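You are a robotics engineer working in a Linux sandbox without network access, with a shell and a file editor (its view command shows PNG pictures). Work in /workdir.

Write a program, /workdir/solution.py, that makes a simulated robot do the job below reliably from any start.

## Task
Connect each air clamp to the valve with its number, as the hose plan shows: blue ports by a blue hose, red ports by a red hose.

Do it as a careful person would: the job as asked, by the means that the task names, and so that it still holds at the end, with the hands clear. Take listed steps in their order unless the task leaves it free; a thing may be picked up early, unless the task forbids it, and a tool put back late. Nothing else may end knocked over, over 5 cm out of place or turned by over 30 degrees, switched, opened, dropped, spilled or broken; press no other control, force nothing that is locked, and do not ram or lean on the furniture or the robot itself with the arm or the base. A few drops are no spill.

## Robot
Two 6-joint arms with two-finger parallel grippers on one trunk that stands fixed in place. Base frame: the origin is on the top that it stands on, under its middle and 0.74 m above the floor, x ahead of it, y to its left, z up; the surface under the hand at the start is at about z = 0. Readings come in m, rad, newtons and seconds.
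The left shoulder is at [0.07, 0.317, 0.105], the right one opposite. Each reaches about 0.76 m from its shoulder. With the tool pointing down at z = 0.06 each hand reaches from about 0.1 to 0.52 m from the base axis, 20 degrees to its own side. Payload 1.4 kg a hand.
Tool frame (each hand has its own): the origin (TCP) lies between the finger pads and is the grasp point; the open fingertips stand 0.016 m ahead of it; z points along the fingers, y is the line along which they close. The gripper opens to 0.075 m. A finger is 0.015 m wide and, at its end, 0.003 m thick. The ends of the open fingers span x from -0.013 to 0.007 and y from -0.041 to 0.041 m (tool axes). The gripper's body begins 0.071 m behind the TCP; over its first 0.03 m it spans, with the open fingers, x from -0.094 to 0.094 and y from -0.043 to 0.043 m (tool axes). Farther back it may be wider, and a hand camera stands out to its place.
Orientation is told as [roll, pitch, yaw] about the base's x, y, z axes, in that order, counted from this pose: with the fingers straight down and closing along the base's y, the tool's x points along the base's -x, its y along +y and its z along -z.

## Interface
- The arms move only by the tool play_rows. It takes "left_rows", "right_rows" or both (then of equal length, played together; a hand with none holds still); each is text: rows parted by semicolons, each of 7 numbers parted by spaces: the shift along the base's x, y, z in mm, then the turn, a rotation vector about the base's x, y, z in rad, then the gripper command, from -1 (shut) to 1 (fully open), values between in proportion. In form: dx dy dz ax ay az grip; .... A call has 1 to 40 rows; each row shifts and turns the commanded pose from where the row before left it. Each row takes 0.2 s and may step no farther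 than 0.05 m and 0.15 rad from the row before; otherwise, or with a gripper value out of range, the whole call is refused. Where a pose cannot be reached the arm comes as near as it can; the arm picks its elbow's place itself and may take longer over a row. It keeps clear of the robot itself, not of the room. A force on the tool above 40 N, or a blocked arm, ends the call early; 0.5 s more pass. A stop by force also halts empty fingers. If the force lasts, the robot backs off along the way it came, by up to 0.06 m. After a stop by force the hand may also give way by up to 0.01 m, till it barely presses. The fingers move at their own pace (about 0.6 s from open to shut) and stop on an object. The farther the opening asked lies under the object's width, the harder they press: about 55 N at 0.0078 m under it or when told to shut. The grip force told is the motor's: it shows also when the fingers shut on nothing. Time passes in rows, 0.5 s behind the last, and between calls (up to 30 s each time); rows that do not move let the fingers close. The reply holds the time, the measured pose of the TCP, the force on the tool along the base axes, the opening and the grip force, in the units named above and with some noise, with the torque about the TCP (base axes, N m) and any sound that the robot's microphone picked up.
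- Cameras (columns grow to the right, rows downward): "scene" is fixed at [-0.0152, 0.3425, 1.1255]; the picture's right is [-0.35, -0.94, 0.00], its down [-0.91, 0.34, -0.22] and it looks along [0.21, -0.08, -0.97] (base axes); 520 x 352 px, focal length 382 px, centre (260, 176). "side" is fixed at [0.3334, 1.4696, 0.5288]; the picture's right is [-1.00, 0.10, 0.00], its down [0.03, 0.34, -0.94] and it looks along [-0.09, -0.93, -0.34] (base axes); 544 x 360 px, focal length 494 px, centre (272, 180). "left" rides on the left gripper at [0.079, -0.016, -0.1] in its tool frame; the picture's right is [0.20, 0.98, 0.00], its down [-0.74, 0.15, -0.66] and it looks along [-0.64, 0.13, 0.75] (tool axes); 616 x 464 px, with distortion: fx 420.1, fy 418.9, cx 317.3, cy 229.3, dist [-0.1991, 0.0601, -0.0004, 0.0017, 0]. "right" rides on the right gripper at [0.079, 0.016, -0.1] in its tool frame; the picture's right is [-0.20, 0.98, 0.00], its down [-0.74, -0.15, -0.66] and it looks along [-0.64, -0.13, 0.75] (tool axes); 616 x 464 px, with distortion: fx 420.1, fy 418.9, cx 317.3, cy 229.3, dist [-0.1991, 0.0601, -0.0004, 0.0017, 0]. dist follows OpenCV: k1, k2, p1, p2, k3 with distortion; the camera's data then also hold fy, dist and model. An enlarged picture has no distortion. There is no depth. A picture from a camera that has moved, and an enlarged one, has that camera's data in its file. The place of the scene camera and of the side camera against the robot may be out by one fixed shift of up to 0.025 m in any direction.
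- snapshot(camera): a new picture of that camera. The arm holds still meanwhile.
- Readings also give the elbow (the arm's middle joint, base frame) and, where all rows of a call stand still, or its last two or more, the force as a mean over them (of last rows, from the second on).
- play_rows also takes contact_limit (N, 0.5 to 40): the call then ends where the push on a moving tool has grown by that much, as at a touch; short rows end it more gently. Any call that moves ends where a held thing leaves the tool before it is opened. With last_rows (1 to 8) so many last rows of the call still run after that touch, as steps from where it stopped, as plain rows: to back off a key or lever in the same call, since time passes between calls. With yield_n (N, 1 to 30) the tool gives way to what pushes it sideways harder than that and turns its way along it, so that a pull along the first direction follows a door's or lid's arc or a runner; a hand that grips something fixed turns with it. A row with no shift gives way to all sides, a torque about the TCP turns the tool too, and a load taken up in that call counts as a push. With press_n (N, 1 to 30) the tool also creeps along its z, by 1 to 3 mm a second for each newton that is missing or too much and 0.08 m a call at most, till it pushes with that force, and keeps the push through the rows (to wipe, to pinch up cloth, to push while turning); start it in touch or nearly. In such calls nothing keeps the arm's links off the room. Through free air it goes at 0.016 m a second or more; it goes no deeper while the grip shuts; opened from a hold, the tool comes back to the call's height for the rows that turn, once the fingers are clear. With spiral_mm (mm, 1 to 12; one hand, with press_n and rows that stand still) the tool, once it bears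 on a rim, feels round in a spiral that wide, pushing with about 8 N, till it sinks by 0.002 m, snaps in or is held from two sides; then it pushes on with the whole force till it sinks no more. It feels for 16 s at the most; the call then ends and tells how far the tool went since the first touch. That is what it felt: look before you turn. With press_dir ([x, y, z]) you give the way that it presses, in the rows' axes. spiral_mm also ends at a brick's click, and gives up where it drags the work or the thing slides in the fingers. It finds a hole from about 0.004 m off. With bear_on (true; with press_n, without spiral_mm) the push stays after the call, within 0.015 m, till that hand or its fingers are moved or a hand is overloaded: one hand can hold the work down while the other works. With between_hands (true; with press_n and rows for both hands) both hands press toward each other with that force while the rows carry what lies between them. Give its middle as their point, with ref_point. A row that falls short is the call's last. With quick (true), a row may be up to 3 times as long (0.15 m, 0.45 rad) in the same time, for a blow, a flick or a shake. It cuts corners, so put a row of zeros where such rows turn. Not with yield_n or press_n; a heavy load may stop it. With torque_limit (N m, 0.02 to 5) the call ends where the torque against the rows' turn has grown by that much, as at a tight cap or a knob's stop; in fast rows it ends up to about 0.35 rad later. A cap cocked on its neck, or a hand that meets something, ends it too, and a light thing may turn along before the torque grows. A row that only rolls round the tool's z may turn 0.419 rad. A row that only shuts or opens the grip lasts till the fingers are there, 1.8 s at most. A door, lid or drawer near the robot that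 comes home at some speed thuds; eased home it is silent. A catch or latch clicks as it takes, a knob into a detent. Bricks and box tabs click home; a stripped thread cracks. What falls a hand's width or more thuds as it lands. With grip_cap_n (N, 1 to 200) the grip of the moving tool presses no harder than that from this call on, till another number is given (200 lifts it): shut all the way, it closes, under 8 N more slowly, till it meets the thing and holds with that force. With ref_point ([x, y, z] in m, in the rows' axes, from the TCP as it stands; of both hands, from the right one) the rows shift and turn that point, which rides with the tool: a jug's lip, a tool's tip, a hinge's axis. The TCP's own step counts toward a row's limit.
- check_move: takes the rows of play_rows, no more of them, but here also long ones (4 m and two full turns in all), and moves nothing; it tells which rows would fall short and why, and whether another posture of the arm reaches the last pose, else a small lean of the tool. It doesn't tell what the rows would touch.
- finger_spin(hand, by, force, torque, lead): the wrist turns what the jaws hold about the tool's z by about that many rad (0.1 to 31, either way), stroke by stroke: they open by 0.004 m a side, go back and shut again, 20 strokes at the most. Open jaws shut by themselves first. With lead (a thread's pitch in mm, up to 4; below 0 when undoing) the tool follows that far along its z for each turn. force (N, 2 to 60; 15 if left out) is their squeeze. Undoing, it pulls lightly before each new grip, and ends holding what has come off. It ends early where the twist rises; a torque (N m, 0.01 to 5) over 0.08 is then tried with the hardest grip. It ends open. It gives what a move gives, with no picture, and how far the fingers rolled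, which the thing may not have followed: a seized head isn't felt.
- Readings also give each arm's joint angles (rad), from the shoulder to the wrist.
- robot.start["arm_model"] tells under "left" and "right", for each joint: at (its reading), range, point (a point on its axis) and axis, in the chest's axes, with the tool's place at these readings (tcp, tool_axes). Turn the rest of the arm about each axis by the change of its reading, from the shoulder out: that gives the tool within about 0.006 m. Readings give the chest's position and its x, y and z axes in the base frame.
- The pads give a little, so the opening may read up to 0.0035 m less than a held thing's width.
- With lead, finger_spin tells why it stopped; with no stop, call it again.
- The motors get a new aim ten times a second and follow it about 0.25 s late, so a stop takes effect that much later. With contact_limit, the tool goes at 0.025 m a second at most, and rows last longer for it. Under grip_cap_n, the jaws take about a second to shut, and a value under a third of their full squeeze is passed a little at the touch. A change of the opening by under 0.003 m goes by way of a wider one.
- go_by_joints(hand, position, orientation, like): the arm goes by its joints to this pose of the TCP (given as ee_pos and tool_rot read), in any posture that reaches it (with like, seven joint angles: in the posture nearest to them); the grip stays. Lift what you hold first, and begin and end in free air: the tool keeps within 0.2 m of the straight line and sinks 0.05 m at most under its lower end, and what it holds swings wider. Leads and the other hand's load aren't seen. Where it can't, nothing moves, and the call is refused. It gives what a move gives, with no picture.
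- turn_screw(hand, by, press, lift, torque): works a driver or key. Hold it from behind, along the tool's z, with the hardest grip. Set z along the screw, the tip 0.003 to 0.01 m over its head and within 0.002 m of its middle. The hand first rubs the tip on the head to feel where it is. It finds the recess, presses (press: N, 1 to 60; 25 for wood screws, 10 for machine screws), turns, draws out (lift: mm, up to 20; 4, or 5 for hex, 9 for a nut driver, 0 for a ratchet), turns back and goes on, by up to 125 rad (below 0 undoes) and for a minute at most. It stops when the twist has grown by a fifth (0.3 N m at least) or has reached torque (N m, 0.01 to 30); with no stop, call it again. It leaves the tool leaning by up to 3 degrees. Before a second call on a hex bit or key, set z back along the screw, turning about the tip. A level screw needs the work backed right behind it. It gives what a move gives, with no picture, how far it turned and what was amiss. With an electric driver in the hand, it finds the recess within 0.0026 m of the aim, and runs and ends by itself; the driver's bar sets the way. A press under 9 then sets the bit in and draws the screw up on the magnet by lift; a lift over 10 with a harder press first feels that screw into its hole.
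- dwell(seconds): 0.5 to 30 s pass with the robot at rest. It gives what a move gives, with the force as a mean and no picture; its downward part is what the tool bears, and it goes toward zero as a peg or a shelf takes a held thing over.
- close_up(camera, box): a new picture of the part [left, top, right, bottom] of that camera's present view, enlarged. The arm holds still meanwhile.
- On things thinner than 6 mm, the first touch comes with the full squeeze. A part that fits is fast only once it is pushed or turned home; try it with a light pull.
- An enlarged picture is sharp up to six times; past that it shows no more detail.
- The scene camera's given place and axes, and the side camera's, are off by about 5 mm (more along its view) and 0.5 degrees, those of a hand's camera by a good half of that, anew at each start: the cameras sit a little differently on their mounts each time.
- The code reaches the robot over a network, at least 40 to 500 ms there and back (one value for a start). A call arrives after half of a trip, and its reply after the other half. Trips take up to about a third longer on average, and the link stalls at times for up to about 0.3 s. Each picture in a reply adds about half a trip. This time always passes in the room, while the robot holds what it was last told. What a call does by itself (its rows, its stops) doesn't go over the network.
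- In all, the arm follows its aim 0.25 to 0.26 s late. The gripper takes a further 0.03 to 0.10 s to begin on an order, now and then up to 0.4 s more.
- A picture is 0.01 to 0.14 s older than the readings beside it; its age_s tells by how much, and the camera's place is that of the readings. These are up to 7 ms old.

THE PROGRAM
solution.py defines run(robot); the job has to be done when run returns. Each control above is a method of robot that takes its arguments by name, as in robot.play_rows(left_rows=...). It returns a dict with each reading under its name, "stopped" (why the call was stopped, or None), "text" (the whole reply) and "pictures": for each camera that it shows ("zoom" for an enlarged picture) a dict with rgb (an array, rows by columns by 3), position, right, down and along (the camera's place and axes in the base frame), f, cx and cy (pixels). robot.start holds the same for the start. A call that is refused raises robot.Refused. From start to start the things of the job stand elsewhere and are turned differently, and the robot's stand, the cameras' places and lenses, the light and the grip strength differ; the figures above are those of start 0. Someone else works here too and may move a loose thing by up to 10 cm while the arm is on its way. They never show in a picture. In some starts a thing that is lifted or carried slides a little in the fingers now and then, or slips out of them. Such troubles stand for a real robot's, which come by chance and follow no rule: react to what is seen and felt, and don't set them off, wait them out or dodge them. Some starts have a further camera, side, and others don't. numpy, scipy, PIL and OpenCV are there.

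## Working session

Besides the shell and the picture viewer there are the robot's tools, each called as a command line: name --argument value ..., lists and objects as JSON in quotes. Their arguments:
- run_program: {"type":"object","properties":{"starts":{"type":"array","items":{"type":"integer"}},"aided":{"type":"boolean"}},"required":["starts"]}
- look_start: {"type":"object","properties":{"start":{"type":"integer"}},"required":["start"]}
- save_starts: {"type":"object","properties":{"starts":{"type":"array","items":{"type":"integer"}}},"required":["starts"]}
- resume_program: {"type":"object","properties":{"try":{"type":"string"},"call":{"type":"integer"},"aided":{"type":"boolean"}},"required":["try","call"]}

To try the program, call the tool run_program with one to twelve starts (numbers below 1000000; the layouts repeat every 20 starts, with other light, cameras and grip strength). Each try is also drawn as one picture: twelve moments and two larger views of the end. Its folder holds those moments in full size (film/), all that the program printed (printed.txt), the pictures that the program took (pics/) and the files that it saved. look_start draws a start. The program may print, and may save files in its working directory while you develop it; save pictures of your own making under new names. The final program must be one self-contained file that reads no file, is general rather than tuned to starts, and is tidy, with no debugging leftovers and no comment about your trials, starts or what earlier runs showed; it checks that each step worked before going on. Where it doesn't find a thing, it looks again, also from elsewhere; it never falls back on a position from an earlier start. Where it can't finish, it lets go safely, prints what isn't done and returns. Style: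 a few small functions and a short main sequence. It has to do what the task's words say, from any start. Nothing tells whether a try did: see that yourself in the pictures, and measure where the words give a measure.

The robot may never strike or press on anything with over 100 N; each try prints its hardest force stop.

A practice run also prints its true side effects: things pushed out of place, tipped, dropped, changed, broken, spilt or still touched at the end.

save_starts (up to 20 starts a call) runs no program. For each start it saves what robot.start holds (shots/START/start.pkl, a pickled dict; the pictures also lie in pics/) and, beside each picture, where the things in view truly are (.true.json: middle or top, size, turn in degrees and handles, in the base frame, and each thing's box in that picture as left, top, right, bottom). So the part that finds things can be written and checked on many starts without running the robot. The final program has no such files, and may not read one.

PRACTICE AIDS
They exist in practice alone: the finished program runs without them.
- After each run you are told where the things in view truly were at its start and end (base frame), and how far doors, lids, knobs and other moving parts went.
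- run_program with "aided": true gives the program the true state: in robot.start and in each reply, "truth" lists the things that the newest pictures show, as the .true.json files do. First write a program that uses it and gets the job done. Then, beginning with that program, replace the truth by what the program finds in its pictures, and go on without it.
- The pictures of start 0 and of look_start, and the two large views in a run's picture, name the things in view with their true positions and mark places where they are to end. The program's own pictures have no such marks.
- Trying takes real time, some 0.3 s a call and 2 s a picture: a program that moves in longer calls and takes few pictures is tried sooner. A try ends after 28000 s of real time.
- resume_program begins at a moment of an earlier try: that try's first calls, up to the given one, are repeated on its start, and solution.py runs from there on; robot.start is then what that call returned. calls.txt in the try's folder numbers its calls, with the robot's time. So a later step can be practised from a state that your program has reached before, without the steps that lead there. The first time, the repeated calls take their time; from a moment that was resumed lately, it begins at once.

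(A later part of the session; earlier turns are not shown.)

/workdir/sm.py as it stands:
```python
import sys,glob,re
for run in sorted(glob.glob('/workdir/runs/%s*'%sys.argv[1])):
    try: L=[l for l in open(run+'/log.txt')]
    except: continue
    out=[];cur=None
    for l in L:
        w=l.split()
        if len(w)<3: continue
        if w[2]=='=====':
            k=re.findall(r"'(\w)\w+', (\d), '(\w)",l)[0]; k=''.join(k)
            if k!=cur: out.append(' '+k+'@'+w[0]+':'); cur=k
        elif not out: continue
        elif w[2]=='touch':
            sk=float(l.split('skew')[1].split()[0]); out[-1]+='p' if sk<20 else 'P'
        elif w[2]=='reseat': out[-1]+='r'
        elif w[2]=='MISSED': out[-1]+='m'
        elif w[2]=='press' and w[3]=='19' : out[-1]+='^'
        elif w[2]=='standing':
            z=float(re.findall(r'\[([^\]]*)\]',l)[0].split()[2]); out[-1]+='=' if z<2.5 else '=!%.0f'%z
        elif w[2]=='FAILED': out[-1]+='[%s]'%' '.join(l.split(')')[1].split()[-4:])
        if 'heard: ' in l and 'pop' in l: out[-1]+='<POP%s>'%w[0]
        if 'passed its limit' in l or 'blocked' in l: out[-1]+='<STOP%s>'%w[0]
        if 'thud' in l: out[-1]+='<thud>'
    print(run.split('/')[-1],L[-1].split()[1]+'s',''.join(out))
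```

```bash
cd /workdir && cat src/b_calib.py src/c_plugs.py && python3 sm.py 032
```

```text
def tint(rgb, colour):
    """How blue, red or brassy the pixels are."""
    r, g, b = np.moveaxis(rgb, -1, 0)
    if colour == "blue":
        return (b - np.maximum(r, 0.9 * g)) / (b + 12)
    if colour == "red":
        return (r - np.maximum(g, b)) / (r + 12) - 0.1
    return np.minimum((g - b) / (g + 12), 1.3 * (g / (r + 1) - 0.45))


def find_rings(view, middle, half, colour, step=0.0005):
    """The coloured rings round the ports in a square of the picture, the clearest first."""
    rgb, places = view.patch(middle, half + 0.016, step)
    slope = np.gradient(cv2.GaussianBlur(tint(rgb, colour), (0, 0), 0.0005 / step), step * 1000)
    size = np.hypot(*slope)
    offset = np.mgrid[-0.016:0.016 + step / 2:step, -0.016:0.016 + step / 2:step]
    radius = np.hypot(*offset) + 1e-9
    rims = np.exp(-((radius - 0.0057) / 0.0008) ** 2) - np.exp(-((radius - 0.0115) / 0.0008) ** 2)
    score = sum(cv2.filter2D(s * size / (size ** 2 + 0.04 ** 2), -1, rims * o / radius / np.abs(rims).sum())
                for s, o in zip(slope, offset))
    peaks = np.argwhere(((score == ndimage.maximum_filter(score, 21)) & (score > 0.3))[1:-1, 1:-1]) + 1
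    found = []
    for j, i in sorted(peaks, key=lambda peak: -score[tuple(peak)]):
        a, b, c = np.array([score[j, i - 1:i + 2], score[j - 1:j + 2, i], np.full(3, 0)]).T
        found.append((places[j, i] + step / 2 * (a - c) / np.minimum(a - 2 * b + c, -1e-9), score[j, i]))
    return found


def clear_rings(view, middle):
    return [(colour, place) for colour in ("blue", "red")
            for place, score in find_rings(view, middle, 0.22, colour) if score > 0.5]


def match_rings(rings, shift=np.zeros(3), angle=0.0):
    """The ports that the rings belong to, if the fixture lies shifted and turned like this."""
    T = turn(UP, angle)
    return [(port, place) for (_, _, colour), port in PORTS.items() for seen, place in rings
            if seen == colour and np.linalg.norm(T @ port + shift - place) < 0.022]


def fit_errors(arm):
    """Fits the arm's errors to all the rings and fingertips that it has seen."""
    def misfit(errors):
        parts = [errors[:6] / 0.03, errors[6:9] / 0.006, errors[9:12] / 0.004, errors[14:15] / 0.005]
        parts += [(arm.view(arm.camera, q, errors).project(ports) - pixels).ravel() for q, ports, pixels in arm.rings]
        if arm.tips is not None:
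            parts.append(3 * (View(arm.camera, *arm.lens(errors)).project(FINGERTIPS) - arm.tips).ravel())
        return np.concatenate(parts)
    arm.errors = least_squares(misfit, arm.errors, loss="soft_l1", x_scale=0.01).x
    dev.log("errors", np.degrees(arm.errors[:9]), arm.errors[9:] * 1000, "rms", np.std(misfit(arm.errors)[13:]), [len(r[1]) for r in arm.rings])  #D


def learn(arm, view, matches):
    if len(matches) >= 3:
        ports, places = map(np.array, zip(*matches))
        arm.rings.append((arm.q, ports, view.project(places)))


def find_fixture(arm):
    """Looks round in front of the arm till it sees the pattern of the sixteen rings."""
    shoulder = arm.chain.point[0] * [1, 1, 0]
    for reach, bearing in ((0.3, -10), (0.3, -35), (0.3, 15), (0.42, -10), (0.35, -60), (0.35, 40)):
        middle = shoulder + turn(UP, bearing * DEG) @ [reach, 0, TOP]
        view = arm.look_at(middle, 0.38, np.pi + bearing * DEG, -20 * DEG)
        rings, guesses = clear_rings(view, middle), []
        for blue, red in ((a, b) for first, a in rings for second, b in rings if (first, second) == ("blue", "red")):
            for kind, n, colour in PORTS:
                if colour == "blue" and abs(np.linalg.norm(red - blue) - 0.033) < 0.006:
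                    angle = wrap(azimuth(red - blue) - azimuth(PORTS[kind, n, "red"] - PORTS[kind, n, "blue"]))
                    shift = blue - turn(UP, angle) @ PORTS[kind, n, "blue"]
                    guesses.append((match_rings(rings, shift, angle), [*shift, angle]))
        matches, place = max(guesses, key=lambda guess: len(guess[0]), default=([], None))
        if len(matches) >= 9:
            arm.errors[12:] = place
            learn(arm, view, matches)
            return view
    raise Failed("the fixture was not found")


def find_fingertips(arm, pictures):
    """The pixels of the open fingertips: they are what stays dark in all the pictures."""
    view, tips = View(dict(arm.camera, rgb=np.max(pictures, 0)), *arm.mount), []
    for tip in FINGERTIPS:
        rgb, places = view.patch(tip, 0.012, 0.0001, Y, unit(np.cross(Y, view.eye - tip)))
        grey = rgb.max(2)
        parts = ndimage.label(grey < np.percentile(grey, [5, 80]).mean())[0]
        finger = parts == np.bincount(parts[-1], parts[-1] > 0).argmax()
        top = np.argmax(finger.sum(1) >= 12)
        tips.append(view.project(places[top][finger[top + 10]].mean(0)))
    return np.array(tips)


def calibrate(arm):
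    """Finds the fixture, the arm's errors and the camera's colour cast."""
    view = find_fixture(arm)
    pictures = [arm.camera["rgb"], view.rgb]
    for x, y, heading, lean in ((-0.03, 0.12, 270, 15), (-0.02, 0.1, 225, -20), (0.1, 0, 180, -20),
                                (-0.02, -0.1, 135, -20), (-0.03, -0.12, 90, 15)):
        fit_errors(arm)
        view = arm.look_at(np.array([x, y, TOP]), 0.25, heading * DEG, lean * DEG)
        learn(arm, view, match_rings(clear_rings(view, TOP * UP)))
        pictures.append(view.rgb)
    arm.tips = find_fingertips(arm, pictures)
    fit_errors(arm)
    brightest = np.max(pictures, 0).max(2)
    grey = np.mean(pictures, 0)[brightest < np.percentile(brightest, 20)].mean(0)
    arm.gain = (grey[1] / grey * [1.06, 1, 0.92]).astype(np.float32)
    dev.log("gain", arm.gain, grey)  #D


def spot_plugs(view, middle, half, colour):
    """Rough places of the plugs in a square of the picture: a coloured sleeve with a brass nut beside it."""
    rgb, places = view.patch(middle, half, 0.0005)
    rgb, plugs = cv2.GaussianBlur(rgb, (0, 0), 1), []

    def thick(mask, size):
        return cv2.morphologyEx(mask.astype(np.uint8), cv2.MORPH_OPEN, cv2.getStructuringElement(cv2.MORPH_ELLIPSE, (size, size)))
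    brass = places[thick(tint(rgb, "brass") > 0.36, 5) > 0]
    parts, count = ndimage.label(thick(tint(rgb, colour) > 0.22, 17))
    for label in range(1, count + 1):
        sleeve = places[parts == label]
        centre = sleeve.mean(0)
        nut = brass[np.linalg.norm(brass - centre, axis=1) < 0.019]
        if 450 < len(sleeve) < 3000 and len(nut) > 100 and np.linalg.norm(nut.mean(0) - centre) > 0.007:
            plugs.append(Plug(colour, centre, unit(nut.mean(0) - centre)))
    return plugs


def edges(*groups):
    """Joins groups of edge points, each given as points, tangents, outward ways, material and visibility."""
    arrays = [np.broadcast_arrays(points, unit(tangents), unit(outward), material, shown)
              for points, tangents, outward, material, shown in groups]
    return [np.concatenate([group[i][group[4][..., 0]] for group in arrays]) for i in range(4)]


def ring_outline(eye):
    rim = turn(UP, np.arange(0, 360, 9) * DEG) @ X
    return edges((0.0115 * rim, np.cross(UP, rim), rim, PAINT, True), (0.0057 * rim, np.cross(UP, rim), -rim, PAINT, True))


def plug_outline(eye, flanks=True):
    """A plug's edges as seen from eye, in its own axes (z to the tip)."""
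    front, nut_end, steps = unit(eye * [1, 1, 0]), SLEEVE + NUT, np.linspace(-1, 1, 8)[:, None]
    sides, rim = np.cross(UP, [front, -front])[:, None], turn(UP, np.linspace(-1, 1, 13)) @ front
    faces = turn(UP, np.arange(6) * 60 * DEG)[:, None] @ X
    across, seen, ahead = np.cross(UP, faces), dot(faces, eye)[..., None] > 0.866 * NUT_R, eye[2] > nut_end
    hexagon, corners = NUT_R * (0.866 * faces + 0.4 * steps[::2] * across), NUT_R * (0.866 * faces - 0.5 * across)
    aside = np.abs(hexagon @ sides[0].T)
    return edges(
        (SLEEVE_R * (sides + 0.05 * front) + 0.008 * steps * UP, UP, sides, PAINT, flanks),
        (SLEEVE_R * rim + SLEEVE * UP, np.cross(UP, rim), UP, PAINT, not ahead),
        (0.0062 * rim * np.sign(eye[2] + SLEEVE) - SLEEVE * UP, np.cross(UP, rim), -UP, PAINT, True),
        (hexagon + SLEEVE * UP, across, UP, PAINT, seen & ahead & (aside < 0.9 * SLEEVE_R)),
        (hexagon + nut_end * UP, across, UP, BRASS, (seen != ahead) & (seen | (aside > 0.004))),
        (corners + (SLEEVE + NUT / 2 + 0.0025 * steps) * UP, UP, corners, BRASS, seen != np.roll(seen, 1, 0)))


def held_outline(eye):
    return plug_outline(eye, flanks=False)


def find_edges(view, colour, points, tangents, outward, brassy, reach):
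    """For each point of an outline, the nearest end of its colour in the picture: pixels, normals and whether there is one."""
    pixels = view.project(points)
    normals = unit(view.project(points + 1e-4 * tangents) - pixels)[:, ::-1] * [1, -1]
    normals *= np.sign(dot(normals, view.project(points + 1e-4 * outward) - pixels))[:, None]
    steps = np.arange(-reach - 4, reach + 4.1, 0.5)
    rgb = view.colours(pixels[:, None] + steps[:, None] * normals[:, None])
    inside = np.where(brassy[:, :1], (tint(rgb, "brass") - 0.28) / 0.1, (tint(rgb, colour) - 0.08) / 0.12).clip(0, 1)
    ending, contrast = inside[:, :-16] - inside[:, 16:], np.linalg.norm(rgb[:, 6:-10] - rgb[:, 10:-6], axis=-1)
    steps, merit = steps[8:-8], np.clip(2 * ending - 0.6, 0, 1) * np.sqrt(contrast + 1)
    rows, best = np.arange(len(points)), (merit / (1 + (steps / reach) ** 2)).argmax(1).clip(1, len(steps) - 2)
    a, b, c = (contrast[rows, best + k] for k in (-1, 0, 1))
    offsets = steps[best] + 0.25 * ((a - c) / np.minimum(a - 2 * b + c, -1e-6)).clip(-1, 1)
    return pixels + offsets[:, None] * normals, normals, merit[rows, best] > 0


def align(view, colour, outline, centre, axes, prior):
    """Slides an outline onto the picture's edges. Gives the share of it that the picture bears out, its centre and its axes."""
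    per_mm = view.focal[0] / np.linalg.norm(centre - view.eye) / 1000
    nudges = 0.01 * np.eye(7, 6, -1)
    for reach in (6, 4, 2.5, 1.5, 1, 0.6, 0.5):
        points, tangents, outward, material = outline((view.eye - centre) @ axes)
        seen, normals, found = find_edges(view, colour, centre + points @ axes.T, tangents @ axes.T, outward @ axes.T,
                                          material, max(2, round(reach * per_mm)))
        for _ in range(4):
            c, A = centre + nudges[:, :3] / 1000, turn(nudges[:, 3:], DEG) @ axes
            gaps = dot(view.project(c[:, None] + points @ A.transpose(0, 2, 1)) - seen, normals) / max(0.15 * reach * per_mm, 0.5)
            strain = prior(c, A[:, :, 2])
            misfit = np.c_[gaps * np.sqrt(found / (1 + gaps[0] ** 2)), strain, nudges / 10]
            change = np.linalg.lstsq((misfit[1:] - misfit[0]).T / 0.01, -misfit[0], rcond=None)[0]
            centre, axes = centre + change[:3] / 1000, turn(change[3:], DEG) @ axes
    dev.S["edges"] = seen[found]  #D
    return ((found / (1 + (gaps[0] / 1.5) ** 2)).sum() - 0.5 * (strain[0] ** 2).sum()) / len(points), centre, axes


def fit_plug(view, guesses, outline, prior):
    """The exact pose of a plug, starting from rough ones, and the share of its outline that the picture bears out."""
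    fits = []
    for colour, centre, axis in guesses:
        across = unit(np.cross(axis, view.eye - centre))
        fits += [align(view, colour, outline, centre, np.c_[across, np.cross(axis, across), axis] @ turn(UP, roll * DEG), prior)
                 for roll in (0, 15, 30, 45)]
    support, centre, axes = max(fits, key=lambda fit: fit[0])
    dev.drawfit(view, centre, axes, outline, support)  #D
    return Plug(colour, centre, axes[:, 2]), support


def fit_ring(view, key):
    """The exact place of a port, and the share of its ring that is in sight."""
    port = PORTS[key]
    rings = find_rings(view, port, 0.01, key[2]) or [(port, 0)]
    support, centre, axes = align(view, key[2], ring_outline, rings[0][0], np.eye(3),
                                  lambda c, a: np.c_[(c - port) / [0.005, 0.005, 0.002], a[:, :2] / 0.005])
    dev.drawfit(view, centre, axes, ring_outline, support, "ring")  #D
    return centre, support
032_start0 759.8s  c1r@12:[is out of reach][is out of reach][is out of reach][is out of reach]p^^^^^m<POP118>= v1r@135:p= c1b@175:p= v1b@205:p[down beside the plug]pr= c2r@271:prrr[close on the plug][not where it was]prrrr[well between the fingers]pmmmmm^^^^^<STOP471>= v2r@475:[plug was not found][plug was not found][plug was not found][plug was not found][plug was not found]
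032_start11 586.4s  c1r@12:pm= v1r@56:p= c1b@90:p^^= v1b@127:prm[plug held like this]p[down beside the plug]p[down beside the plug]prrrr[well between the fingers]p^= c2r@283:p[close on the plug]p^^^^^m= v2r@348:[plug was not found][plug was not found][plug was not found][plug was not found][plug was not found]
032_start15 1418.7s  c1r@12:p^^^^^m<POP53>= v1r@69:p= c1b@105:p^^^^^m<POP144>= v1b@160:prr^^^^^m^^^^^mmm^^^^^m^^^^^mm^^^^^m[did not click in]p^^^^^m^^^^^mmm^^^^^m^^^^^mmm[did not click in]p^^^^^m= c2r@572:pr^^^= v2r@615:Pr^= c2b@658:p= v2b@690:p^^^^^= c4r@733:prm[plug held like this]prrr[close on the plug]prrrr[well between the fingers]prrrr[well between the fingers]prrrr[well between the fingers]
032_start2 674.8s  c1r@18:p= v1r@47:p^= c1b@86:pm= v1b@136:p^^= c2r@173:p<STOP187>[down beside the plug]<STOP191>prr[close on the plug]p= v2r@255:[not where it was]prm^^^^^m[plug held like this]prrrr[well between the fingers]prrrr[well between the fingers]prrrr[well between the fingers]
032_start5 492.4s  c1r@12:pr= v1r@47:pm= c1b@92:p= v1b@122:p[down beside the plug]pr= c2r@185:pr[close on the plug]p^^^^^m^^^^^m^^^^= v2r@297:[plug was not found][plug was not found][plug was not found][plug was not found][plug was not found]
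032_start8 500.5s  c1r@12:p= v1r@40:p^= c1b@77:p= v1b@107:<STOP114><STOP115><STOP116>p[down beside the plug]p[down beside the plug]pr= c2r@180:prr[close on the plug]pmmmmmmmm[did not click in][plug was not found][plug was not found][plug was not found]
```

View /workdir/start0/pics/000_scene.png

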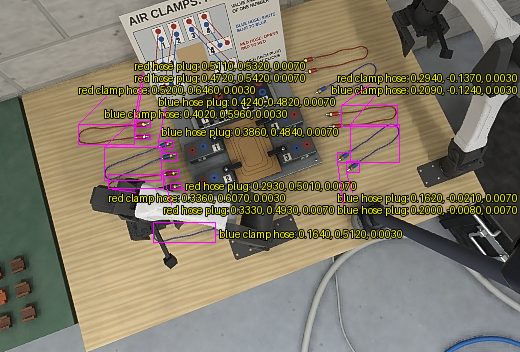

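```bash
cd /workdir && ls runs/032_start15 runs/032_start15/dbg | head -150; grep -n "out of reach" runs/032_start*/log.txt | cut -c1-260 | head -40
```

```text
runs/032_start15:
calls.txt
ck
dbg
film
film.png
log.txt
moves.txt
pics
printed.txt
solution.py

runs/032_start15/dbg:
0015_survey.jpg
0017_fit.jpg
0017_lying.pkl
0019_fit.jpg
0019_lying.pkl
0027_fit.jpg
0027_held.pkl
0033_fit.jpg
0033_held.pkl
0033_ring.jpg
0054_fit.jpg
0054_held.pkl
0057_fit.jpg
0057_held.pkl
0057_ring.jpg
0068_fit.jpg
0068_ring.jpg
0072_survey.jpg
0074_survey.jpg
0076_fit.jpg
0076_lying.pkl
0083_fit.jpg
0083_held.pkl
0087_fit.jpg
0087_held.pkl
0087_ring.jpg
0100_fit.jpg
0100_ring.jpg
0103_top.jpg
0104_sideW.jpg
0105_sceneW.jpg
0108_survey.jpg
0110_survey.jpg
0112_fit.jpg
0112_lying.pkl
0120_fit.jpg
0120_held.pkl
0124_fit.jpg
0124_held.pkl
0124_ring.jpg
0145_fit.jpg
0145_held.pkl
0148_fit.jpg
0148_held.pkl
0148_ring.jpg
0159_fit.jpg
0159_ring.jpg
0163_survey.jpg
0165_fit.jpg
0165_lying.pkl
0171_fit.jpg
0171_held.pkl
0178_fit.jpg
0178_held.pkl
0185_fit.jpg
0185_held.pkl
0189_fit.jpg
0189_held.pkl
0189_ring.jpg
0210_fit.jpg
0210_held.pkl
0213_fit.jpg
0213_held.pkl
0213_ring.jpg
0235_fit.jpg
0235_held.pkl
0238_fit.jpg
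0238_held.pkl
0238_ring.jpg
0245_fit.jpg
0245_held.pkl
0248_fit.jpg
0248_held.pkl
0248_ring.jpg
0256_fit.jpg
0256_held.pkl
0261_fit.jpg
0261_held.pkl
0261_ring.jpg
0281_fit.jpg
0281_held.pkl
0284_fit.jpg
0284_held.pkl
0284_ring.jpg
0305_fit.jpg
0305_held.pkl
0309_fit.jpg
0309_held.pkl
0309_ring.jpg
0316_fit.jpg
0316_held.pkl
0319_fit.jpg
0319_held.pkl
0319_ring.jpg
0339_fit.jpg
0339_held.pkl
0340_sideW.jpg
0341_sceneW.jpg
0349_survey.jpg
0351_fit.jpg
0351_lying.pkl
0359_fit.jpg
0359_held.pkl
0365_fit.jpg
0365_held.pkl
0365_ring.jpg
0386_fit.jpg
0386_held.pkl
0389_fit.jpg
0389_held.pkl
0389_ring.jpg
0409_fit.jpg
0409_held.pkl
0412_fit.jpg
0412_held.pkl
0412_ring.jpg
0419_fit.jpg
0419_held.pkl
0422_fit.jpg
0422_held.pkl
0422_ring.jpg
0430_fit.jpg
0430_held.pkl
0434_fit.jpg
0434_held.pkl
0434_ring.jpg
0455_fit.jpg
0455_held.pkl
0458_fit.jpg
0458_held.pkl
0458_ring.jpg
0478_fit.jpg
0478_held.pkl
0483_fit.jpg
0483_held.pkl
0483_ring.jpg
0491_fit.jpg
runs/032_start0/log.txt:20:  18   44.7    . 13 p [-16.7 265.  111. ] h269 b20 F [-1.0, 0.5, -0.4] M [-0.03, -0.02, 0.0] w39.9 g0   left hand out of reach, approached as far as the arm can: ro
runs/032_start0/log.txt:22:  20   47.8    . 8 p [-19.8 259.8 119.8] h263 b16 F [-1.1, -1.9, -1.6] M [0.01, -0.04, -0.01] w39.9 g0   left hand out of reach, approached as far as the arm can: ro
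runs/032_start0/log.txt:24:  22   50.5    . 7 p [-18.9 261.2 145.1] h263 b13 F [-0.4, 0.7, 1.1] M [-0.02, -0.05, 0.02] w39.9 g0   left hand out of reach, approached as far as the arm can: ro
runs/032_start0/log.txt:26:  24   53.3    . 7 p [-19.6 262.4 119.5] h265 b17 F [-0.8, -1.4, 0.3] M [-0.01, -0.02, -0.01] w39.9 g0   left hand out of reach, approached as far as the arm can: ro
runs/032_start0/log.txt:28:  25   53.3 FAILED ('clamp', 1, 'red') the plug is out of reach
runs/032_start0/log.txt:30:  29   56.6    . 2 p [-19.9 261.6 119.3] h265 b17 F [-0.3, -0.8, -0.6] M [-0.04, -0.02, 0.0] w30.0 g0   left hand out of reach, approached as far as the arm can: ro
runs/032_start0/log.txt:37:  35   68.2    . 13 p [-18.1 265.1  97.9] h269 b21 F [-2.5, -1.6, -0.6] M [0.03, -0.05, 0.03] w40.3 g0   left hand out of reach, approached as far as the arm can: ro
runs/032_start0/log.txt:39:  37   71.3    . 8 p [-18.3 260.4 119. ] h264 b17 F [-2.1, -1.3, -0.7] M [0.0, -0.02, -0.04] w40.3 g0   left hand out of reach, approached as far as the arm can: ro
runs/032_start0/log.txt:41:  39   74.0    . 7 p [-19.3 259.8 144.3] h262 b13 F [-2.1, -2.7, -1.9] M [0.02, 0.01, 0.01] w40.3 g0   left hand out of reach, approached as far as the arm can: ro
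runs/032_start0/log.txt:43:  41   76.8    . 7 p [-17.9 263.  116.7] h264 b17 F [-1.5, -1.1, -0.2] M [-0.01, -0.02, 0.02] w40.3 g0   left hand out of reach, approached as far as the arm can: ro
runs/032_start0/log.txt:45:  42   76.8 FAILED ('clamp', 1, 'red') the plug is out of reach
runs/032_start0/log.txt:47:  46   79.9    . 2 p [-18.3 262.8 115.9] h264 b17 F [1.4, 2.5, 0.3] M [0.01, 0.01, 0.01] w29.9 g0   left hand out of reach, approached as far as the arm can: ro
runs/032_start0/log.txt:54:  52   91.6    . 13 p [-17.5 268.2 123.1] h268 b18 F [-0.8, -0.4, 0.5] M [-0.04, -0.06, 0.02] w39.6 g0   left hand out of reach, approached as far as the arm can: ro
runs/032_start0/log.txt:56:  54   94.3    . 7 p [-18.7 261.7 118.4] h264 b17 F [0.6, 1.8, 1.4] M [-0.04, -0.04, -0.04] w39.6 g0   left hand out of reach, approached as far as the arm can: ro
runs/032_start0/log.txt:58:  56   97.0    . 7 p [-19.6 262.3 132.3] h264 b15 F [1.1, 0.9, 0.2] M [-0.03, 0.0, 0.0] w39.6 g0   left hand out of reach, approached as far as the arm can: ro
runs/032_start0/log.txt:60:  58   99.5    . 7 p [-17.5 261.2 131.9] h264 b15 F [0.2, -0.4, 0.0] M [-0.02, -0.01, -0.01] w39.6 g0   left hand out of reach, approached as far as the arm can: ro
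runs/032_start0/log.txt:62:  59   99.5 FAILED ('clamp', 1, 'red') the plug is out of reach
runs/032_start0/log.txt:64:  63  103.0    . 2 p [-17.4 261.3 130.9] h264 b15 F [0.1, -0.6, 0.3] M [0.01, 0.02, 0.04] w29.6 g0   left hand out of reach, approached as far as the arm can: ro
runs/032_start0/log.txt:71:  69  114.3    . 13 p [-17.8 266.4 110.4] h269 b20 F [-1.1, -1.3, 1.3] M [0.01, -0.03, -0.03] w39.8 g0   left hand out of reach, approached as far as the arm can: ro
runs/032_start0/log.txt:73:  71  117.1    . 8 p [-20.8 262.3 130.8] h263 b15 F [-1.6, -2.5, -1.4] M [0.02, -0.03, -0.02] w39.8 g0   left hand out of reach, approached as far as the arm can: ro
runs/032_start0/log.txt:75:  73  119.6    . 7 p [-17.9 260.4 132.8] h264 b15 F [-0.2, -1.4, -0.5] M [0.03, -0.01, -0.04] w39.8 g0   left hand out of reach, approached as far as the arm can: ro
runs/032_start0/log.txt:77:  75  122.5    . 7 p [-17.2 261.2 118.1] h264 b17 F [-1.5, -1.3, 0.6] M [-0.03, -0.01, -0.03] w39.8 g0   left hand out of reach, approached as far as the arm can: ro
runs/032_start0/log.txt:79:  76  122.5 FAILED ('clamp', 1, 'red') the plug is out of reach
runs/032_start0/log.txt:81:  80  125.9    . 2 p [-17.2 261.1 118.1] h264 b17 F [-0.1, -0.8, -0.2] M [0.01, 0.0, 0.04] w29.8 g0   left hand out of reach, approached as far as the arm can: ro
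runs/032_start0/log.txt:88:  86  137.7    . 13 p [-19.3 264.1  85.4] h269 b23 F [-1.1, -0.7, 0.6] M [0.0, -0.02, 0.01] w40.0 g0   left hand out of reach, approached as far as the arm can: ro
runs/032_start0/log.txt:92:  90  142.3    . 1 p [-25.7 256.   30.1] h265 b27 F [0.7, 0.7, -0.7] M [0.01, 0.03, 0.02] w23.0 g0   left hand out of reach, approached as far as the arm can: ro
runs/032_start0/log.txt:97:  94  147.1    . 3 p [-23.2 256.6  28.7] h264 b27 F [-1.2, -1.1, -1.1] M [0.0, -0.03, -0.01] w13.8 g55   left hand out of reach, approached as far as the arm can: ro
runs/032_start0/log.txt:153: 141  204.3    . 25 p [-49.  249.6 108. ] h184 b16 F [-2.4, -1.6, 0.6] M [0.03, 0.06, 0.03] w39.5 g0   left hand out of reach, approached as far as the arm can: ro
runs/032_start0/log.txt:155: 143  207.7    . 9 p [-54.1 243.4  87.3] h185 b19 F [-1.9, -0.6, 1.3] M [0.04, 0.02, 0.01] w39.5 g0   left hand out of reach, approached as far as the arm can: ro
runs/032_start0/log.txt:157: 145  211.1    . 10 p [-50.9 245.8  84.4] h185 b20 F [-2.6, -0.9, -1.0] M [0.08, -0.02, 0.01] w39.5 g0   left hand out of reach, approached as far as the arm can: ro
runs/032_start0/log.txt:165: 152  219.7    . 3 p [-59.2 242.4  35.1] h185 b27 F [0.3, 0.1, -1.5] M [0.01, -0.02, -0.02] w14.2 g55   left hand out of reach, approached as far as the arm can: ro
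runs/032_start0/log.txt:197: 183  263.4    . 15 p [ 68.6 250.9  79.9] h283 b27 F [0.1, 0.8, 0.4] M [-0.05, -0.05, -0.02] w39.8 g0   left hand out of reach, approached as far as the arm can: ro
runs/032_start0/log.txt:203: 188  270.0    . 3 p [ 66.3 245.4  48.5] h283 b28 F [-0.3, 1.0, -0.6] M [0.0, -0.04, -0.03] w14.1 g55   left hand out of reach, approached as far as the arm can: ro
runs/032_start0/log.txt:232: 213  309.6    . 26 p [ 15.7 212.8 110.2] h197 b5 F [-1.6, -0.5, -0.3] M [0.04, 0.01, 0.0] w39.8 g0   left hand out of reach, approached as far as the arm can: ro
runs/032_start0/log.txt:234: 215  312.8    . 8 p [  7.6 209.6  73. ] h202 b12 F [-1.6, -0.7, -0.5] M [0.03, 0.02, -0.02] w39.8 g0   left hand out of reach, approached as far as the arm can: ro
runs/032_start0/log.txt:248: 229  327.7    . 2 p [ -4.6 238.4  36.3] h202 b17 F [1.8, 1.0, 0.5] M [-0.02, -0.02, 0.03] w29.7 g0   left hand out of reach, approached as far as the arm can: ro
runs/032_start0/log.txt:272: 249  365.2    . 3 p [-91.5 260.6  42.4] h180 b33 F [1.1, 0.7, -0.7] M [0.05, -0.02, -0.01] w14.2 g55   left hand out of reach, approached as far as the arm can: ro
runs/032_start0/log.txt:318: 291  426.1    . 3 p [ 77.5 245.7  44.9] h280 b22 F [0.2, 0.2, 0.0] M [-0.01, -0.03, 0.0] w14.1 g55   left hand out of reach, approached as far as the arm can: ro
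runs/032_start0/log.txt:350: 321  462.1    . 2 p [104.7 251.1  71. ] h296 b32 F [1.5, 3.5, -0.2] M [0.01, 0.0, 0.0] w30.0 g0   left hand out of reach, approached as far as the arm can: ro
runs/032_start0/log.txt:420: 379  544.3    . 20 p [-124.5  138.8  141.3] h215 b-52 F [0.0, -0.2, 0.3] M [0.01, 0.03, 0.01] w13.7 g55   left hand out of reach, approached as far as the arm can: ro
```

```bash
cd /workdir && sed -n 15,26p runs/032_start0/calls.txt | cut -c1-400; python3 - <<'E'
import pickle,numpy as np
np.set_printoptions(suppress=True,precision=3,linewidth=200)
s=pickle.load(open('shots/0/start.pkl','rb'))
m=s['arm_model']['left']
for k in m: print(k,np.array(m[k]))
print(s['text'])
E
```

```text
15 37.2 s snapshot
16 40.1 s play_rows
17 40.3 s snapshot
18 44.7 s play_rows
19 44.8 s close_up
20 47.8 s play_rows
21 47.9 s close_up
22 50.5 s play_rows
23 50.7 s close_up
24 53.3 s play_rows
25 53.4 s close_up
26 54.3 s close_up
at [-1.03   0.022  0.     1.762  1.354  1.58  -1.023]
range [[-2.583  3.019]
 [-1.536  2.059]
 [ 0.     0.   ]
 [ 0.035  3.054]
 [-1.536  1.536]
 [ 0.035  3.107]
 [-2.059  2.059]]
point [[ 0.06   0.3   -0.041]
 [ 0.07   0.317  0.   ]
 [ 0.07   0.317  0.   ]
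 [ 0.073  0.322  0.264]
 [ 0.203  0.538  0.271]
 [ 0.224  0.572  0.197]
 [ 0.203  0.539  0.162]]
axis [[ 0.     0.    -1.   ]
 [-0.857  0.515  0.   ]
 [ 0.     0.     0.   ]
 [-0.857  0.515  0.   ]
 [-0.857  0.515  0.   ]
 [ 0.515  0.857  0.004]
 [ 0.006 -0.008  1.   ]]
slides [False False False False False False False]
tcp [0.158 0.539 0.031]
tool_axes [[-1.    -0.006  0.005]
 [-0.006  1.     0.008]
 [-0.006  0.008 -1.   ]]
time: 0.0
left_ee_pos: [0.1586, 0.5394, 0.1359]
left_tool_rot: [0.007, 0.006, 0.007]
left_force: [0.9, 0.1, 0.1]
left_moment: [0.05, 0.01, 0.02]
left_gripper_width: 0.0749
left_grip_force: 0.1
left_joint angles: [-1.03, 0.023, 0.0, 1.761, 1.354, 1.58, -1.023]
left_elbow: [0.0746, 0.3214, 0.3668]
right_ee_pos: [0.3989, -0.2974, 0.1309]
right_tool_rot: [0.005, -0.007, -0.005]
right_force: [0.3, 0.5, 0.1]
right_moment: [-0.02, 0.01, 0.0]
right_gripper_width: 0.075
right_grip_force: 0.1
right_joint angles: [0.003, 0.433, 0.0, 1.272, 1.431, 1.566, 0.009]
right_elbow: [0.194, -0.2978, 0.345]
chest position: [-0.0, 0.0001, 0.105]
chest axes: [[1.0, 0.0, 0.0], [0.0, 1.0, 0.0], [0.0, 0.0, 1.0]]
```

```bash
cd /workdir && cat > refus.py <<'E'
import sys,glob,numpy as np
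np.set_printoptions(suppress=True,precision=2,linewidth=220)
for run in sorted(glob.glob('runs/%s*'%sys.argv[1])):
    L={int(l.split()[0]):l for l in open(run+'/log.txt') if 'out of reach, app' in l}
    M=np.loadtxt(run+'/moves.txt')
    print(run,len(L))
    last=-10
    for r in M:
        c=int(r[0])
        if c in L:
            if c-last>6: print(c,'tgt',r[15:21],'got',r[21:27],'d',r[21:27]-r[15:21],L[c][18:55])
            last=c
E
python3 refus.py 032
```

```text
runs/032_start0 110
18 tgt [-0.86  0.82  1.14  1.59  1.25  0.65] got [-0.88  0.61  1.19  1.53  1.19  0.62] d [-0.02 -0.21  0.06 -0.06 -0.06 -0.03] 3 p [-16.7 265.  111. ] h269 b20 F [-
141 tgt [-0.51  0.76  1.25  1.59  1.76 -0.39] got [-0.5   0.53  1.3   1.53  1.8  -0.36] d [ 0.01 -0.22  0.05 -0.06  0.04  0.02] 5 p [-49.  249.6 108. ] h184 b16 F [-
152 tgt [-0.52  0.74  1.26  1.62  1.75 -0.37] got [-0.52  0.76  1.32  1.52  1.75 -0.36] d [-0.    0.02  0.06 -0.09 -0.    0.  ]  p [-59.2 242.4  35.1] h185 b27 F [0.
183 tgt [-0.75  0.94  0.91  1.57  1.14  1.02] got [-0.75  0.84  0.97  1.53  1.11  1.02] d [-0.   -0.09  0.05 -0.04 -0.03 -0.01] 5 p [ 68.6 250.9  79.9] h283 b27 F [0
213 tgt [-0.44  0.82  1.06  1.59  1.59 -0.11] got [-0.44  0.61  1.11  1.53  1.61 -0.11] d [ 0.   -0.21  0.05 -0.06  0.02  0.  ] 6 p [ 15.7 212.8 110.2] h197 b5 F [-1
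229 tgt [-0.53  0.82  1.03  1.62  1.6  -0.12] got [-0.53  0.84  1.1   1.54  1.6  -0.12] d [-0.    0.02  0.07 -0.09  0.   -0.  ]  p [ -4.6 238.4  36.3] h202 b17 F [1.
249 tgt [-0.56  0.71  1.37  1.59  1.85 -0.47] got [-0.56  0.73  1.41  1.53  1.85 -0.47] d [-0.    0.02  0.04 -0.06  0.   -0.  ]  p [-91.5 260.6  42.4] h180 b33 F [1.
291 tgt [-0.69  0.95  0.84  1.59  1.21  1.04] got [-0.69  0.94  0.9   1.53  1.22  1.04] d [ 0.   -0.01  0.06 -0.06  0.01  0.  ]  p [ 77.5 245.7  44.9] h280 b22 F [0.
321 tgt [-0.73  0.97  0.73  1.64  1.01  1.25] got [-0.73  0.94  0.87  1.52  1.01  1.26] d [ 0.   -0.02  0.14 -0.12 -0.    0.01]  p [104.7 251.1  71. ] h296 b32 F [1.
379 tgt [-0.31 -1.01  2.58  0.7   1.79  0.21] got [-0.35 -1.    2.5   0.77  1.74  0.19] d [-0.04  0.01 -0.08  0.06 -0.04 -0.02] 0 p [-124.5  138.8  141.3] h215 b-52 
386 tgt [-0.4  -0.87  2.75  0.52  1.71  0.15] got [-0.41 -0.89  2.74  0.4   1.71  0.14] d [-0.01 -0.02 -0.02 -0.11 -0.   -0.01]  p [-99.  156.8  80.1] h215 b-53 F [3
401 tgt [-0.4  -0.87  2.76  0.5   1.71  0.15] got [-0.4  -0.87  2.74  0.4   1.72  0.15] d [-0.   -0.   -0.03 -0.1   0.01 -0.  ]  p [-99.1 156.6  77.1] h215 b-52 F [2
415 tgt [-0.4  -0.86  2.75  0.51  1.71  0.15] got [-0.4  -0.87  2.73  0.41  1.72  0.15] d [ 0.   -0.01 -0.02 -0.11  0.01 -0.  ]  p [-98.8 156.5  78.8] h215 b-52 F [2
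443 tgt [-0.4  -0.87  2.77  0.5   1.71  0.15] got [-0.41 -0.87  2.74  0.4   1.7   0.14] d [-0.   -0.01 -0.02 -0.1  -0.   -0.01]  p [-99.7 156.2  75.9] h215 b-52 F [-
457 tgt [-0.4  -0.87  2.76  0.5   1.71  0.15] got [-0.4  -0.87  2.75  0.39  1.72  0.15] d [ 0.   -0.   -0.02 -0.11  0.01 -0.  ]  p [-99.6 156.5  74.9] h215 b-52 F [3
473 tgt [-0.21 -1.25  2.73  0.69  1.89  0.22] got [-0.29 -1.12  2.8   0.48  1.82  0.17] d [-0.08  0.13  0.07 -0.22 -0.07 -0.05]  p [-112.3  143.4   89.6] h214 b-59 F
runs/032_start11 60
16 tgt [-0.99  0.86  1.05  1.6   1.23  0.81] got [-1.    0.66  1.12  1.53  1.17  0.77] d [-0.02 -0.21  0.07 -0.07 -0.06 -0.03] 8 p [-27.1 308.1 111.1] h280 b20 F [0
26 tgt [-0.99  0.83  1.09  1.59  1.22  0.8 ] got [-0.99  0.85  1.12  1.53  1.22  0.8 ] d [ 0.    0.02  0.04 -0.05 -0.    0.  ]  p [-32.8 300.1  40.3] h281 b28 F [-0
102 tgt [-0.84  0.97  0.83  1.61  1.15  1.08] got [-0.84  0.97  0.91  1.53  1.15  1.09] d [ 0.   -0.    0.08 -0.08 -0.    0.  ]  p [ 50.6 287.5  39.1] h288 b27 F [0.
143 tgt [-0.45  0.81  1.18  1.59  1.96 -0.62] got [-0.46  0.82  1.22  1.53  1.96 -0.62] d [-0.    0.02  0.03 -0.06 -0.    0.  ]  p [-32.5 278.2  41.8] h160 b33 F [-0
169 tgt [-0.81  0.31  2.05  0.57  1.03  2.08] got [-0.82  0.31  2.04  0.6   1.02  2.05] d [-0.01 -0.   -0.02  0.03 -0.01 -0.03]  p [ 45.3 236.7  37.7] h335 b33 F [-0
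187 tgt [-0.85  0.41  1.91  0.62  1.03  2.07] got [-0.85  0.42  1.88  0.65  1.02  2.05] d [-0.    0.01 -0.03  0.04 -0.01 -0.03]  p [ 60.1 270.8  38.5] h337 b33 F [1.
253 tgt [-0.88  0.43  1.89  0.63  1.02  2.05] got [-0.88  0.41  1.88  0.65  1.02  2.05] d [-0.   -0.01 -0.01  0.02 -0.   -0.  ]  p [ 52.5 283.3  40.3] h339 b33 F [-1
320 tgt [-0.39 -0.75  2.71  0.65  1.76  0.31] got [-0.39 -0.77  2.68  0.45  1.78  0.3 ] d [-0.   -0.01 -0.04 -0.2   0.02 -0.01]  p [-99.7 158.3  71.9] h220 b-47 F [-
346 tgt [ 0.04 -1.26  2.74  0.82  2.18  0.54] got [-0.04 -1.22  2.78  0.72  2.11  0.5 ] d [-0.08  0.04  0.04 -0.11 -0.07 -0.04]  p [-138.   123.5   84.1] h220 b-57 F
runs/032_start15 41
16 tgt [-0.9   0.85  1.08  1.57  1.26  0.75] got [-0.91  0.72  1.13  1.53  1.23  0.73] d [-0.01 -0.14  0.05 -0.04 -0.03 -0.02] 7 p [ -8.3 287.2  91. ] h277 b23 F [-
26 tgt [-0.89  0.82  1.11  1.57  1.26  0.75] got [-0.89  0.83  1.13  1.53  1.26  0.75] d [-0.    0.02  0.02 -0.04 -0.    0.  ]  p [-10.6 280.7  48.9] h277 b27 F [1.
75 tgt [-0.48  0.76  1.24  1.57  1.82 -0.43] got [-0.48  0.71  1.29  1.53  1.83 -0.43] d [-0.   -0.06  0.05 -0.05  0.01  0.  ] 6 p [-45.1 250.3  58.9] h179 b25 F [0
82 tgt [-0.48  0.74  1.26  1.58  1.82 -0.42] got [-0.48  0.75  1.29  1.53  1.82 -0.42] d [ 0.    0.02  0.04 -0.05 -0.    0.  ]  p [-47.4 245.6  45.8] h180 b27 F [-0
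111 tgt [-0.77  0.98  0.84  1.59  1.19  1.01] got [-0.78  0.86  0.91  1.53  1.15  0.99] d [-0.01 -0.12  0.06 -0.06 -0.04 -0.02] 1 p [ 70.6 271.4  87.4] h284 b26 F [1
119 tgt [-0.76  0.95  0.87  1.59  1.18  1.01] got [-0.76  0.94  0.92  1.54  1.19  1.01] d [ 0.   -0.01  0.05 -0.05  0.    0.  ]  p [ 66.6 263.   49.4] h284 b27 F [1.
177 tgt [-0.56  0.7   1.39  1.61  1.81 -0.33] got [-0.56  0.72  1.44  1.53  1.81 -0.32] d [ 0.    0.02  0.04 -0.08 -0.    0.  ]  p [-93.1 240.7  39.5] h190 b33 F [2.
184 tgt [-0.56  0.71  1.38  1.61  1.81 -0.32] got [-0.56  0.73  1.42  1.53  1.81 -0.32] d [-0.    0.03  0.04 -0.08 -0.   -0.  ]  p [-90.8 241.6  37.3] h190 b33 F [1.
346 tgt [-0.56  0.71  1.38  1.61  1.81 -0.32] got [-0.56  0.73  1.43  1.53  1.81 -0.32] d [ 0.    0.02  0.06 -0.09 -0.    0.  ]  p [-92.4 240.4  37.9] h190 b33 F [0.
353 tgt [-0.62  0.79  1.29  1.55  1.66 -0.11] got [-0.61  0.79  1.31  1.53  1.66 -0.09] d [ 0.   -0.01  0.02 -0.02 -0.    0.02]  p [-61.9 237.4  28.7] h208 b27 F [-1
505 tgt [-0.63  0.73  1.41  1.57  1.66 -0.08] got [-0.62  0.55  1.46  1.52  1.67 -0.07] d [ 0.01 -0.19  0.05 -0.05  0.01  0.01] 5 p [-86.3 224.8  75.4] h210 b22 F [-
524 tgt [-0.68  0.66  1.4   1.57  1.59  0.04] got [-0.68  0.66  1.43  1.53  1.59  0.04] d [ 0.    0.01  0.03 -0.04  0.    0.  ]  p [-83.1 223.8  49.8] h221 b27 F [1.
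603 tgt [-0.3  -0.87  2.78  0.58  1.87  0.26] got [-0.31 -0.87  2.75  0.41  1.89  0.26] d [-0.   -0.01 -0.04 -0.17  0.02 -0.  ]  p [-99.4 155.5  72.4] h220 b-52 F [-
662 tgt [-1.04  0.77  1.23  1.61  1.47  0.27] got [-1.06  0.5   1.29  1.53  1.43  0.25] d [-0.02 -0.28  0.06 -0.08 -0.04 -0.02] 8 p [-113.   307.9  117.6] h256 b12 F
672 tgt [-1.03  0.74  1.26  1.62  1.48  0.25] got [-1.03  0.76  1.33  1.52  1.48  0.25] d [ 0.    0.03  0.07 -0.09  0.    0.  ]  p [-120.   291.6   34. ] h254 b27 F 
824 tgt [ 1.16  0.91  0.97  1.63  2.05 -0.85] got [ 1.16  0.93  1.05  1.53  2.05 -0.85] d [ 0.    0.02  0.08 -0.1  -0.    0.  ]  p [ -47.6 -251.8   37. ] h60 b33 F [
838 tgt [ 1.16  0.9   0.99  1.62  2.07 -0.85] got [ 1.16  0.91  1.07  1.53  2.07 -0.85] d [ 0.    0.    0.08 -0.09 -0.01 -0.  ]  p [ -46.9 -248.6   43. ] h59 b34 F [
873 tgt [ 1.19  0.85  1.1   1.6   2.06 -0.81] got [ 1.19  0.87  1.14  1.53  2.06 -0.81] d [ 0.    0.02  0.04 -0.07 -0.   -0.  ]  p [ -63.2 -243.8   45.5] h59 b34 F [
884 tgt [ 1.2   0.86  1.07  1.61  2.05 -0.81] got [ 1.2   0.86  1.14  1.53  2.05 -0.81] d [ 0.    0.    0.07 -0.08  0.    0.  ]  p [ -66.3 -246.7   47.3] h59 b33 F [
893 tgt [ 1.2   0.89  1.01  1.63  2.04 -0.8 ] got [ 1.2   0.9   1.1   1.53  2.04 -0.8 ] d [ 0.    0.    0.09 -0.1  -0.   -0.  ]  p [ -68.3 -253.9   38.9] h60 b33 F [
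901 tgt [ 1.21  0.9   0.99  1.65  2.03 -0.79] got [ 1.21  0.93  1.08  1.53  2.03 -0.79] d [-0.    0.02  0.09 -0.12  0.   -0.  ]  p [ -69.5 -255.8   30.8] h60 b33 F [
925 tgt [ 1.19  0.86  1.09  1.61  2.06 -0.82] got [ 1.19  0.87  1.14  1.53  2.06 -0.82] d [ 0.    0.01  0.05 -0.08 -0.   -0.  ]  p [ -63.2 -243.4   46. ] h59 b34 F [
934 tgt [ 1.19  0.86  1.07  1.6   2.04 -0.81] got [ 1.19  0.87  1.11  1.53  2.03 -0.81] d [-0.    0.01  0.05 -0.07 -0.01 -0.  ]  p [ -65.4 -250.2   45.5] h60 b32 F [
943 tgt [ 1.2   0.86  1.07  1.6   2.04 -0.81] got [ 1.2   0.87  1.12  1.52  2.03 -0.81] d [ 0.    0.01  0.05 -0.08 -0.01  0.  ]  p [ -67.4 -250.4   44.9] h60 b32 F [
952 tgt [ 1.2   0.88  1.04  1.61  2.04 -0.8 ] got [ 1.2   0.88  1.12  1.53  2.03 -0.8 ] d [ 0.   -0.    0.07 -0.08 -0.   -0.  ]  p [ -68.4 -251.1   43.7] h60 b32 F [
960 tgt [ 1.2   0.9   1.    1.64  2.03 -0.8 ] got [ 1.2   0.91  1.09  1.52  2.03 -0.8 ] d [ 0.    0.01  0.1  -0.11 -0.   -0.  ]  p [ -68.  -254.7   33.9] h60 b32 F [
993 tgt [ 1.19  0.87  1.06  1.6   2.04 -0.81] got [ 1.19  0.86  1.13  1.53  2.04 -0.81] d [-0.   -0.    0.07 -0.07 -0.   -0.  ]  p [ -65.9 -246.7   46.4] h60 b33 F [
1002 tgt [ 1.2   0.86  1.07  1.6   2.04 -0.8 ] got [ 1.19  0.88  1.11  1.53  2.04 -0.81] d [-0.01  0.02  0.04 -0.07 -0.   -0.01]  p [ -65.3 -250.    44. ] h60 b33 F [
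1011 tgt [ 1.2   0.88  1.04  1.62  2.04 -0.8 ] got [ 1.2   0.87  1.12  1.53  2.04 -0.8 ] d [-0.   -0.01  0.08 -0.09 -0.01 -0.  ]  p [ -68.1 -250.6   45.2] h60 b32 F [
1019 tgt [ 1.2   0.88  1.03  1.63  2.03 -0.8 ] got [ 1.2   0.9   1.1   1.53  2.03 -0.8 ] d [-0.    0.02  0.07 -0.1  -0.   -0.  ]  p [ -68.3 -253.8   37.1] h60 b33 F [
runs/032_start2 7
94 tgt [-0.8   0.94  0.88  1.53  1.19  0.93] got [-0.82  0.81  0.95  1.49  1.15  0.91] d [-0.02 -0.14  0.06 -0.04 -0.05 -0.02] 0 p [ 71.2 283.4  99. ] h286 b26 F [-
264 tgt [-0.57  0.49  1.57  1.58  1.78 -0.32] got [-0.57  0.51  1.6   1.51  1.78 -0.31] d [ 0.    0.02  0.03 -0.06 -0.    0.  ]  p [-112.2  218.3   75.6] h195 b32 F 
334 tgt [-0.53  0.76  1.27  1.62  1.79 -0.35] got [-0.53  0.8   1.35  1.5   1.79 -0.35] d [ 0.    0.04  0.07 -0.12  0.   -0.  ]  p [-58.4 241.9  25.1] h190 b33 F [1.
352 tgt [-0.89  0.72  1.35  1.6   1.43  0.24] got [-0.89  0.74  1.39  1.5   1.43  0.24] d [-0.    0.02  0.04 -0.1  -0.    0.  ]  p [-76.6 248.5  38. ] h250 b32 F [1.
431 tgt [-0.78  0.77  1.23  1.56  1.48  0.2 ] got [-0.8   0.64  1.26  1.51  1.46  0.18] d [-0.02 -0.12  0.03 -0.06 -0.02 -0.02] 2 p [-40.4 259.1  78.2] h241 b19 F [-
runs/032_start5 57
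53 tgt [-0.51  0.74  1.28  1.57  1.78 -0.45] got [-0.5   0.66  1.31  1.53  1.8  -0.43] d [ 0.01 -0.08  0.03 -0.04  0.02  0.02] 6 p [-50.  249.6  69.8] h182 b23 F [-
98 tgt [-0.78  0.98  0.83  1.58  1.14  1.04] got [-0.78  0.9   0.88  1.53  1.11  1.02] d [-0.   -0.08  0.05 -0.04 -0.03 -0.02] 1 p [ 75.7 274.1  76.9] h287 b27 F [1
162 tgt [-0.57  0.71  1.38  1.61  1.78 -0.35] got [-0.57  0.74  1.43  1.52  1.78 -0.35] d [ 0.    0.03  0.05 -0.09 -0.    0.  ]  p [-90.3 242.4  32.2] h190 b33 F [-0
221 tgt [-0.08 -1.09  2.63  0.7   2.07  0.35] got [-0.09 -1.06  2.6   0.72  2.06  0.35] d [-0.01  0.03 -0.04  0.02 -0.01 -0.  ] 7 p [-120.8  133.   127.4] h220 b-57 
235 tgt [-0.29 -0.93  2.87  0.55  1.87  0.22] got [-0.29 -0.94  2.84  0.31  1.9   0.21] d [ 0.   -0.01 -0.03 -0.25  0.04 -0.01]  p [-98.3 158.2  66.7] h220 b-57 F [-
262 tgt [-0.27 -0.99  2.92  0.53  1.9   0.22] got [-0.28 -1.01  2.89  0.28  1.92  0.21] d [-0.01 -0.02 -0.03 -0.25  0.02 -0.  ]  p [-100.4  157.5   65.4] h220 b-59 F
285 tgt [-0.25 -0.99  2.92  0.53  1.9   0.22] got [-0.24 -1.01  2.89  0.29  1.96  0.22] d [ 0.01 -0.03 -0.03 -0.24  0.05 -0.  ]  p [-101.4  154.7   63.9] h220 b-59 F
295 tgt [ 0.08 -1.2   2.72  0.76  2.22  0.43] got [ 0.01 -1.15  2.78  0.63  2.14  0.38] d [-0.08  0.05  0.05 -0.14 -0.08 -0.05]  p [-122.1  125.    87.9] h219 b-59 F
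runs/032_start8 51
46 tgt [-0.52  0.75  1.26  1.56  1.74 -0.52] got [-0.51  0.66  1.29  1.53  1.76 -0.5 ] d [ 0.01 -0.08  0.03 -0.03  0.02  0.02] 6 p [-44.2 252.8  70.9] h181 b23 F [-
53 tgt [-0.52  0.73  1.27  1.57  1.74 -0.51] got [-0.52  0.74  1.3   1.53  1.74 -0.51] d [-0.    0.01  0.03 -0.04 -0.   -0.  ]  p [-49.9 250.1  46.2] h181 b27 F [-0
160 tgt [-0.46  0.79  1.22  1.56  1.92 -0.79] got [-0.46  0.79  1.24  1.53  1.92 -0.79] d [-0.    0.    0.02 -0.03 -0.    0.  ]  p [-32.7 277.7  50.4] h160 b33 F [0.
221 tgt [-0.21 -1.    2.57  0.71  1.9   0.25] got [-0.21 -1.    2.53  0.75  1.9   0.25] d [ 0.    0.   -0.04  0.04  0.    0.  ] 1 p [-120.5  135.2  133.7] h220 b-53 
228 tgt [-0.35 -0.9   2.76  0.53  1.79  0.16] got [-0.36 -0.9   2.73  0.42  1.79  0.15] d [-0.01 -0.01 -0.03 -0.1   0.   -0.01]  p [-99.6 156.9  79.8] h220 b-52 F [2
242 tgt [-0.34 -0.89  2.75  0.53  1.79  0.16] got [-0.34 -0.9   2.73  0.43  1.81  0.16] d [ 0.   -0.   -0.03 -0.1   0.02 -0.  ]  p [-99.  156.1  80.5] h220 b-52 F [2
254 tgt [-0.35 -0.9   2.76  0.52  1.78  0.15] got [-0.36 -0.9   2.73  0.42  1.79  0.15] d [-0.   -0.   -0.03 -0.1   0.01 -0.  ]  p [-99.7 157.6  79.5] h220 b-52 F [2
269 tgt [-0.34 -0.9   2.76  0.52  1.79  0.16] got [-0.34 -0.89  2.74  0.42  1.8   0.16] d [-0.    0.   -0.03 -0.1   0.01 -0.  ]  p [-99.2 156.6  77.7] h220 b-52 F [1
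283 tgt [-0.34 -0.91  2.75  0.54  1.79  0.17] got [-0.34 -0.9   2.72  0.45  1.8   0.16] d [-0.    0.   -0.03 -0.09  0.01 -0.  ]  p [-100.9  154.7   81.4] h220 b-52 F
295 tgt [-0.35 -0.9   2.76  0.52  1.78  0.16] got [-0.35 -0.9   2.74  0.42  1.8   0.15] d [ 0.   -0.   -0.03 -0.1   0.02 -0.  ]  p [-99.7 157.   79.1] h220 b-52 F [1
312 tgt [-0.35 -0.89  2.76  0.52  1.78  0.16] got [-0.35 -0.89  2.73  0.42  1.79  0.16] d [-0.    0.   -0.03 -0.1   0.01  0.  ]  p [-99.1 157.   78.8] h220 b-52 F [0
328 tgt [-0.33 -0.91  2.73  0.51  1.81  0.17] got [-0.33 -0.92  2.72  0.45  1.81  0.16] d [-0.01 -0.01 -0.01 -0.06  0.   -0.01]  p [-101.1  153.7   82.2] h220 b-52 F
```

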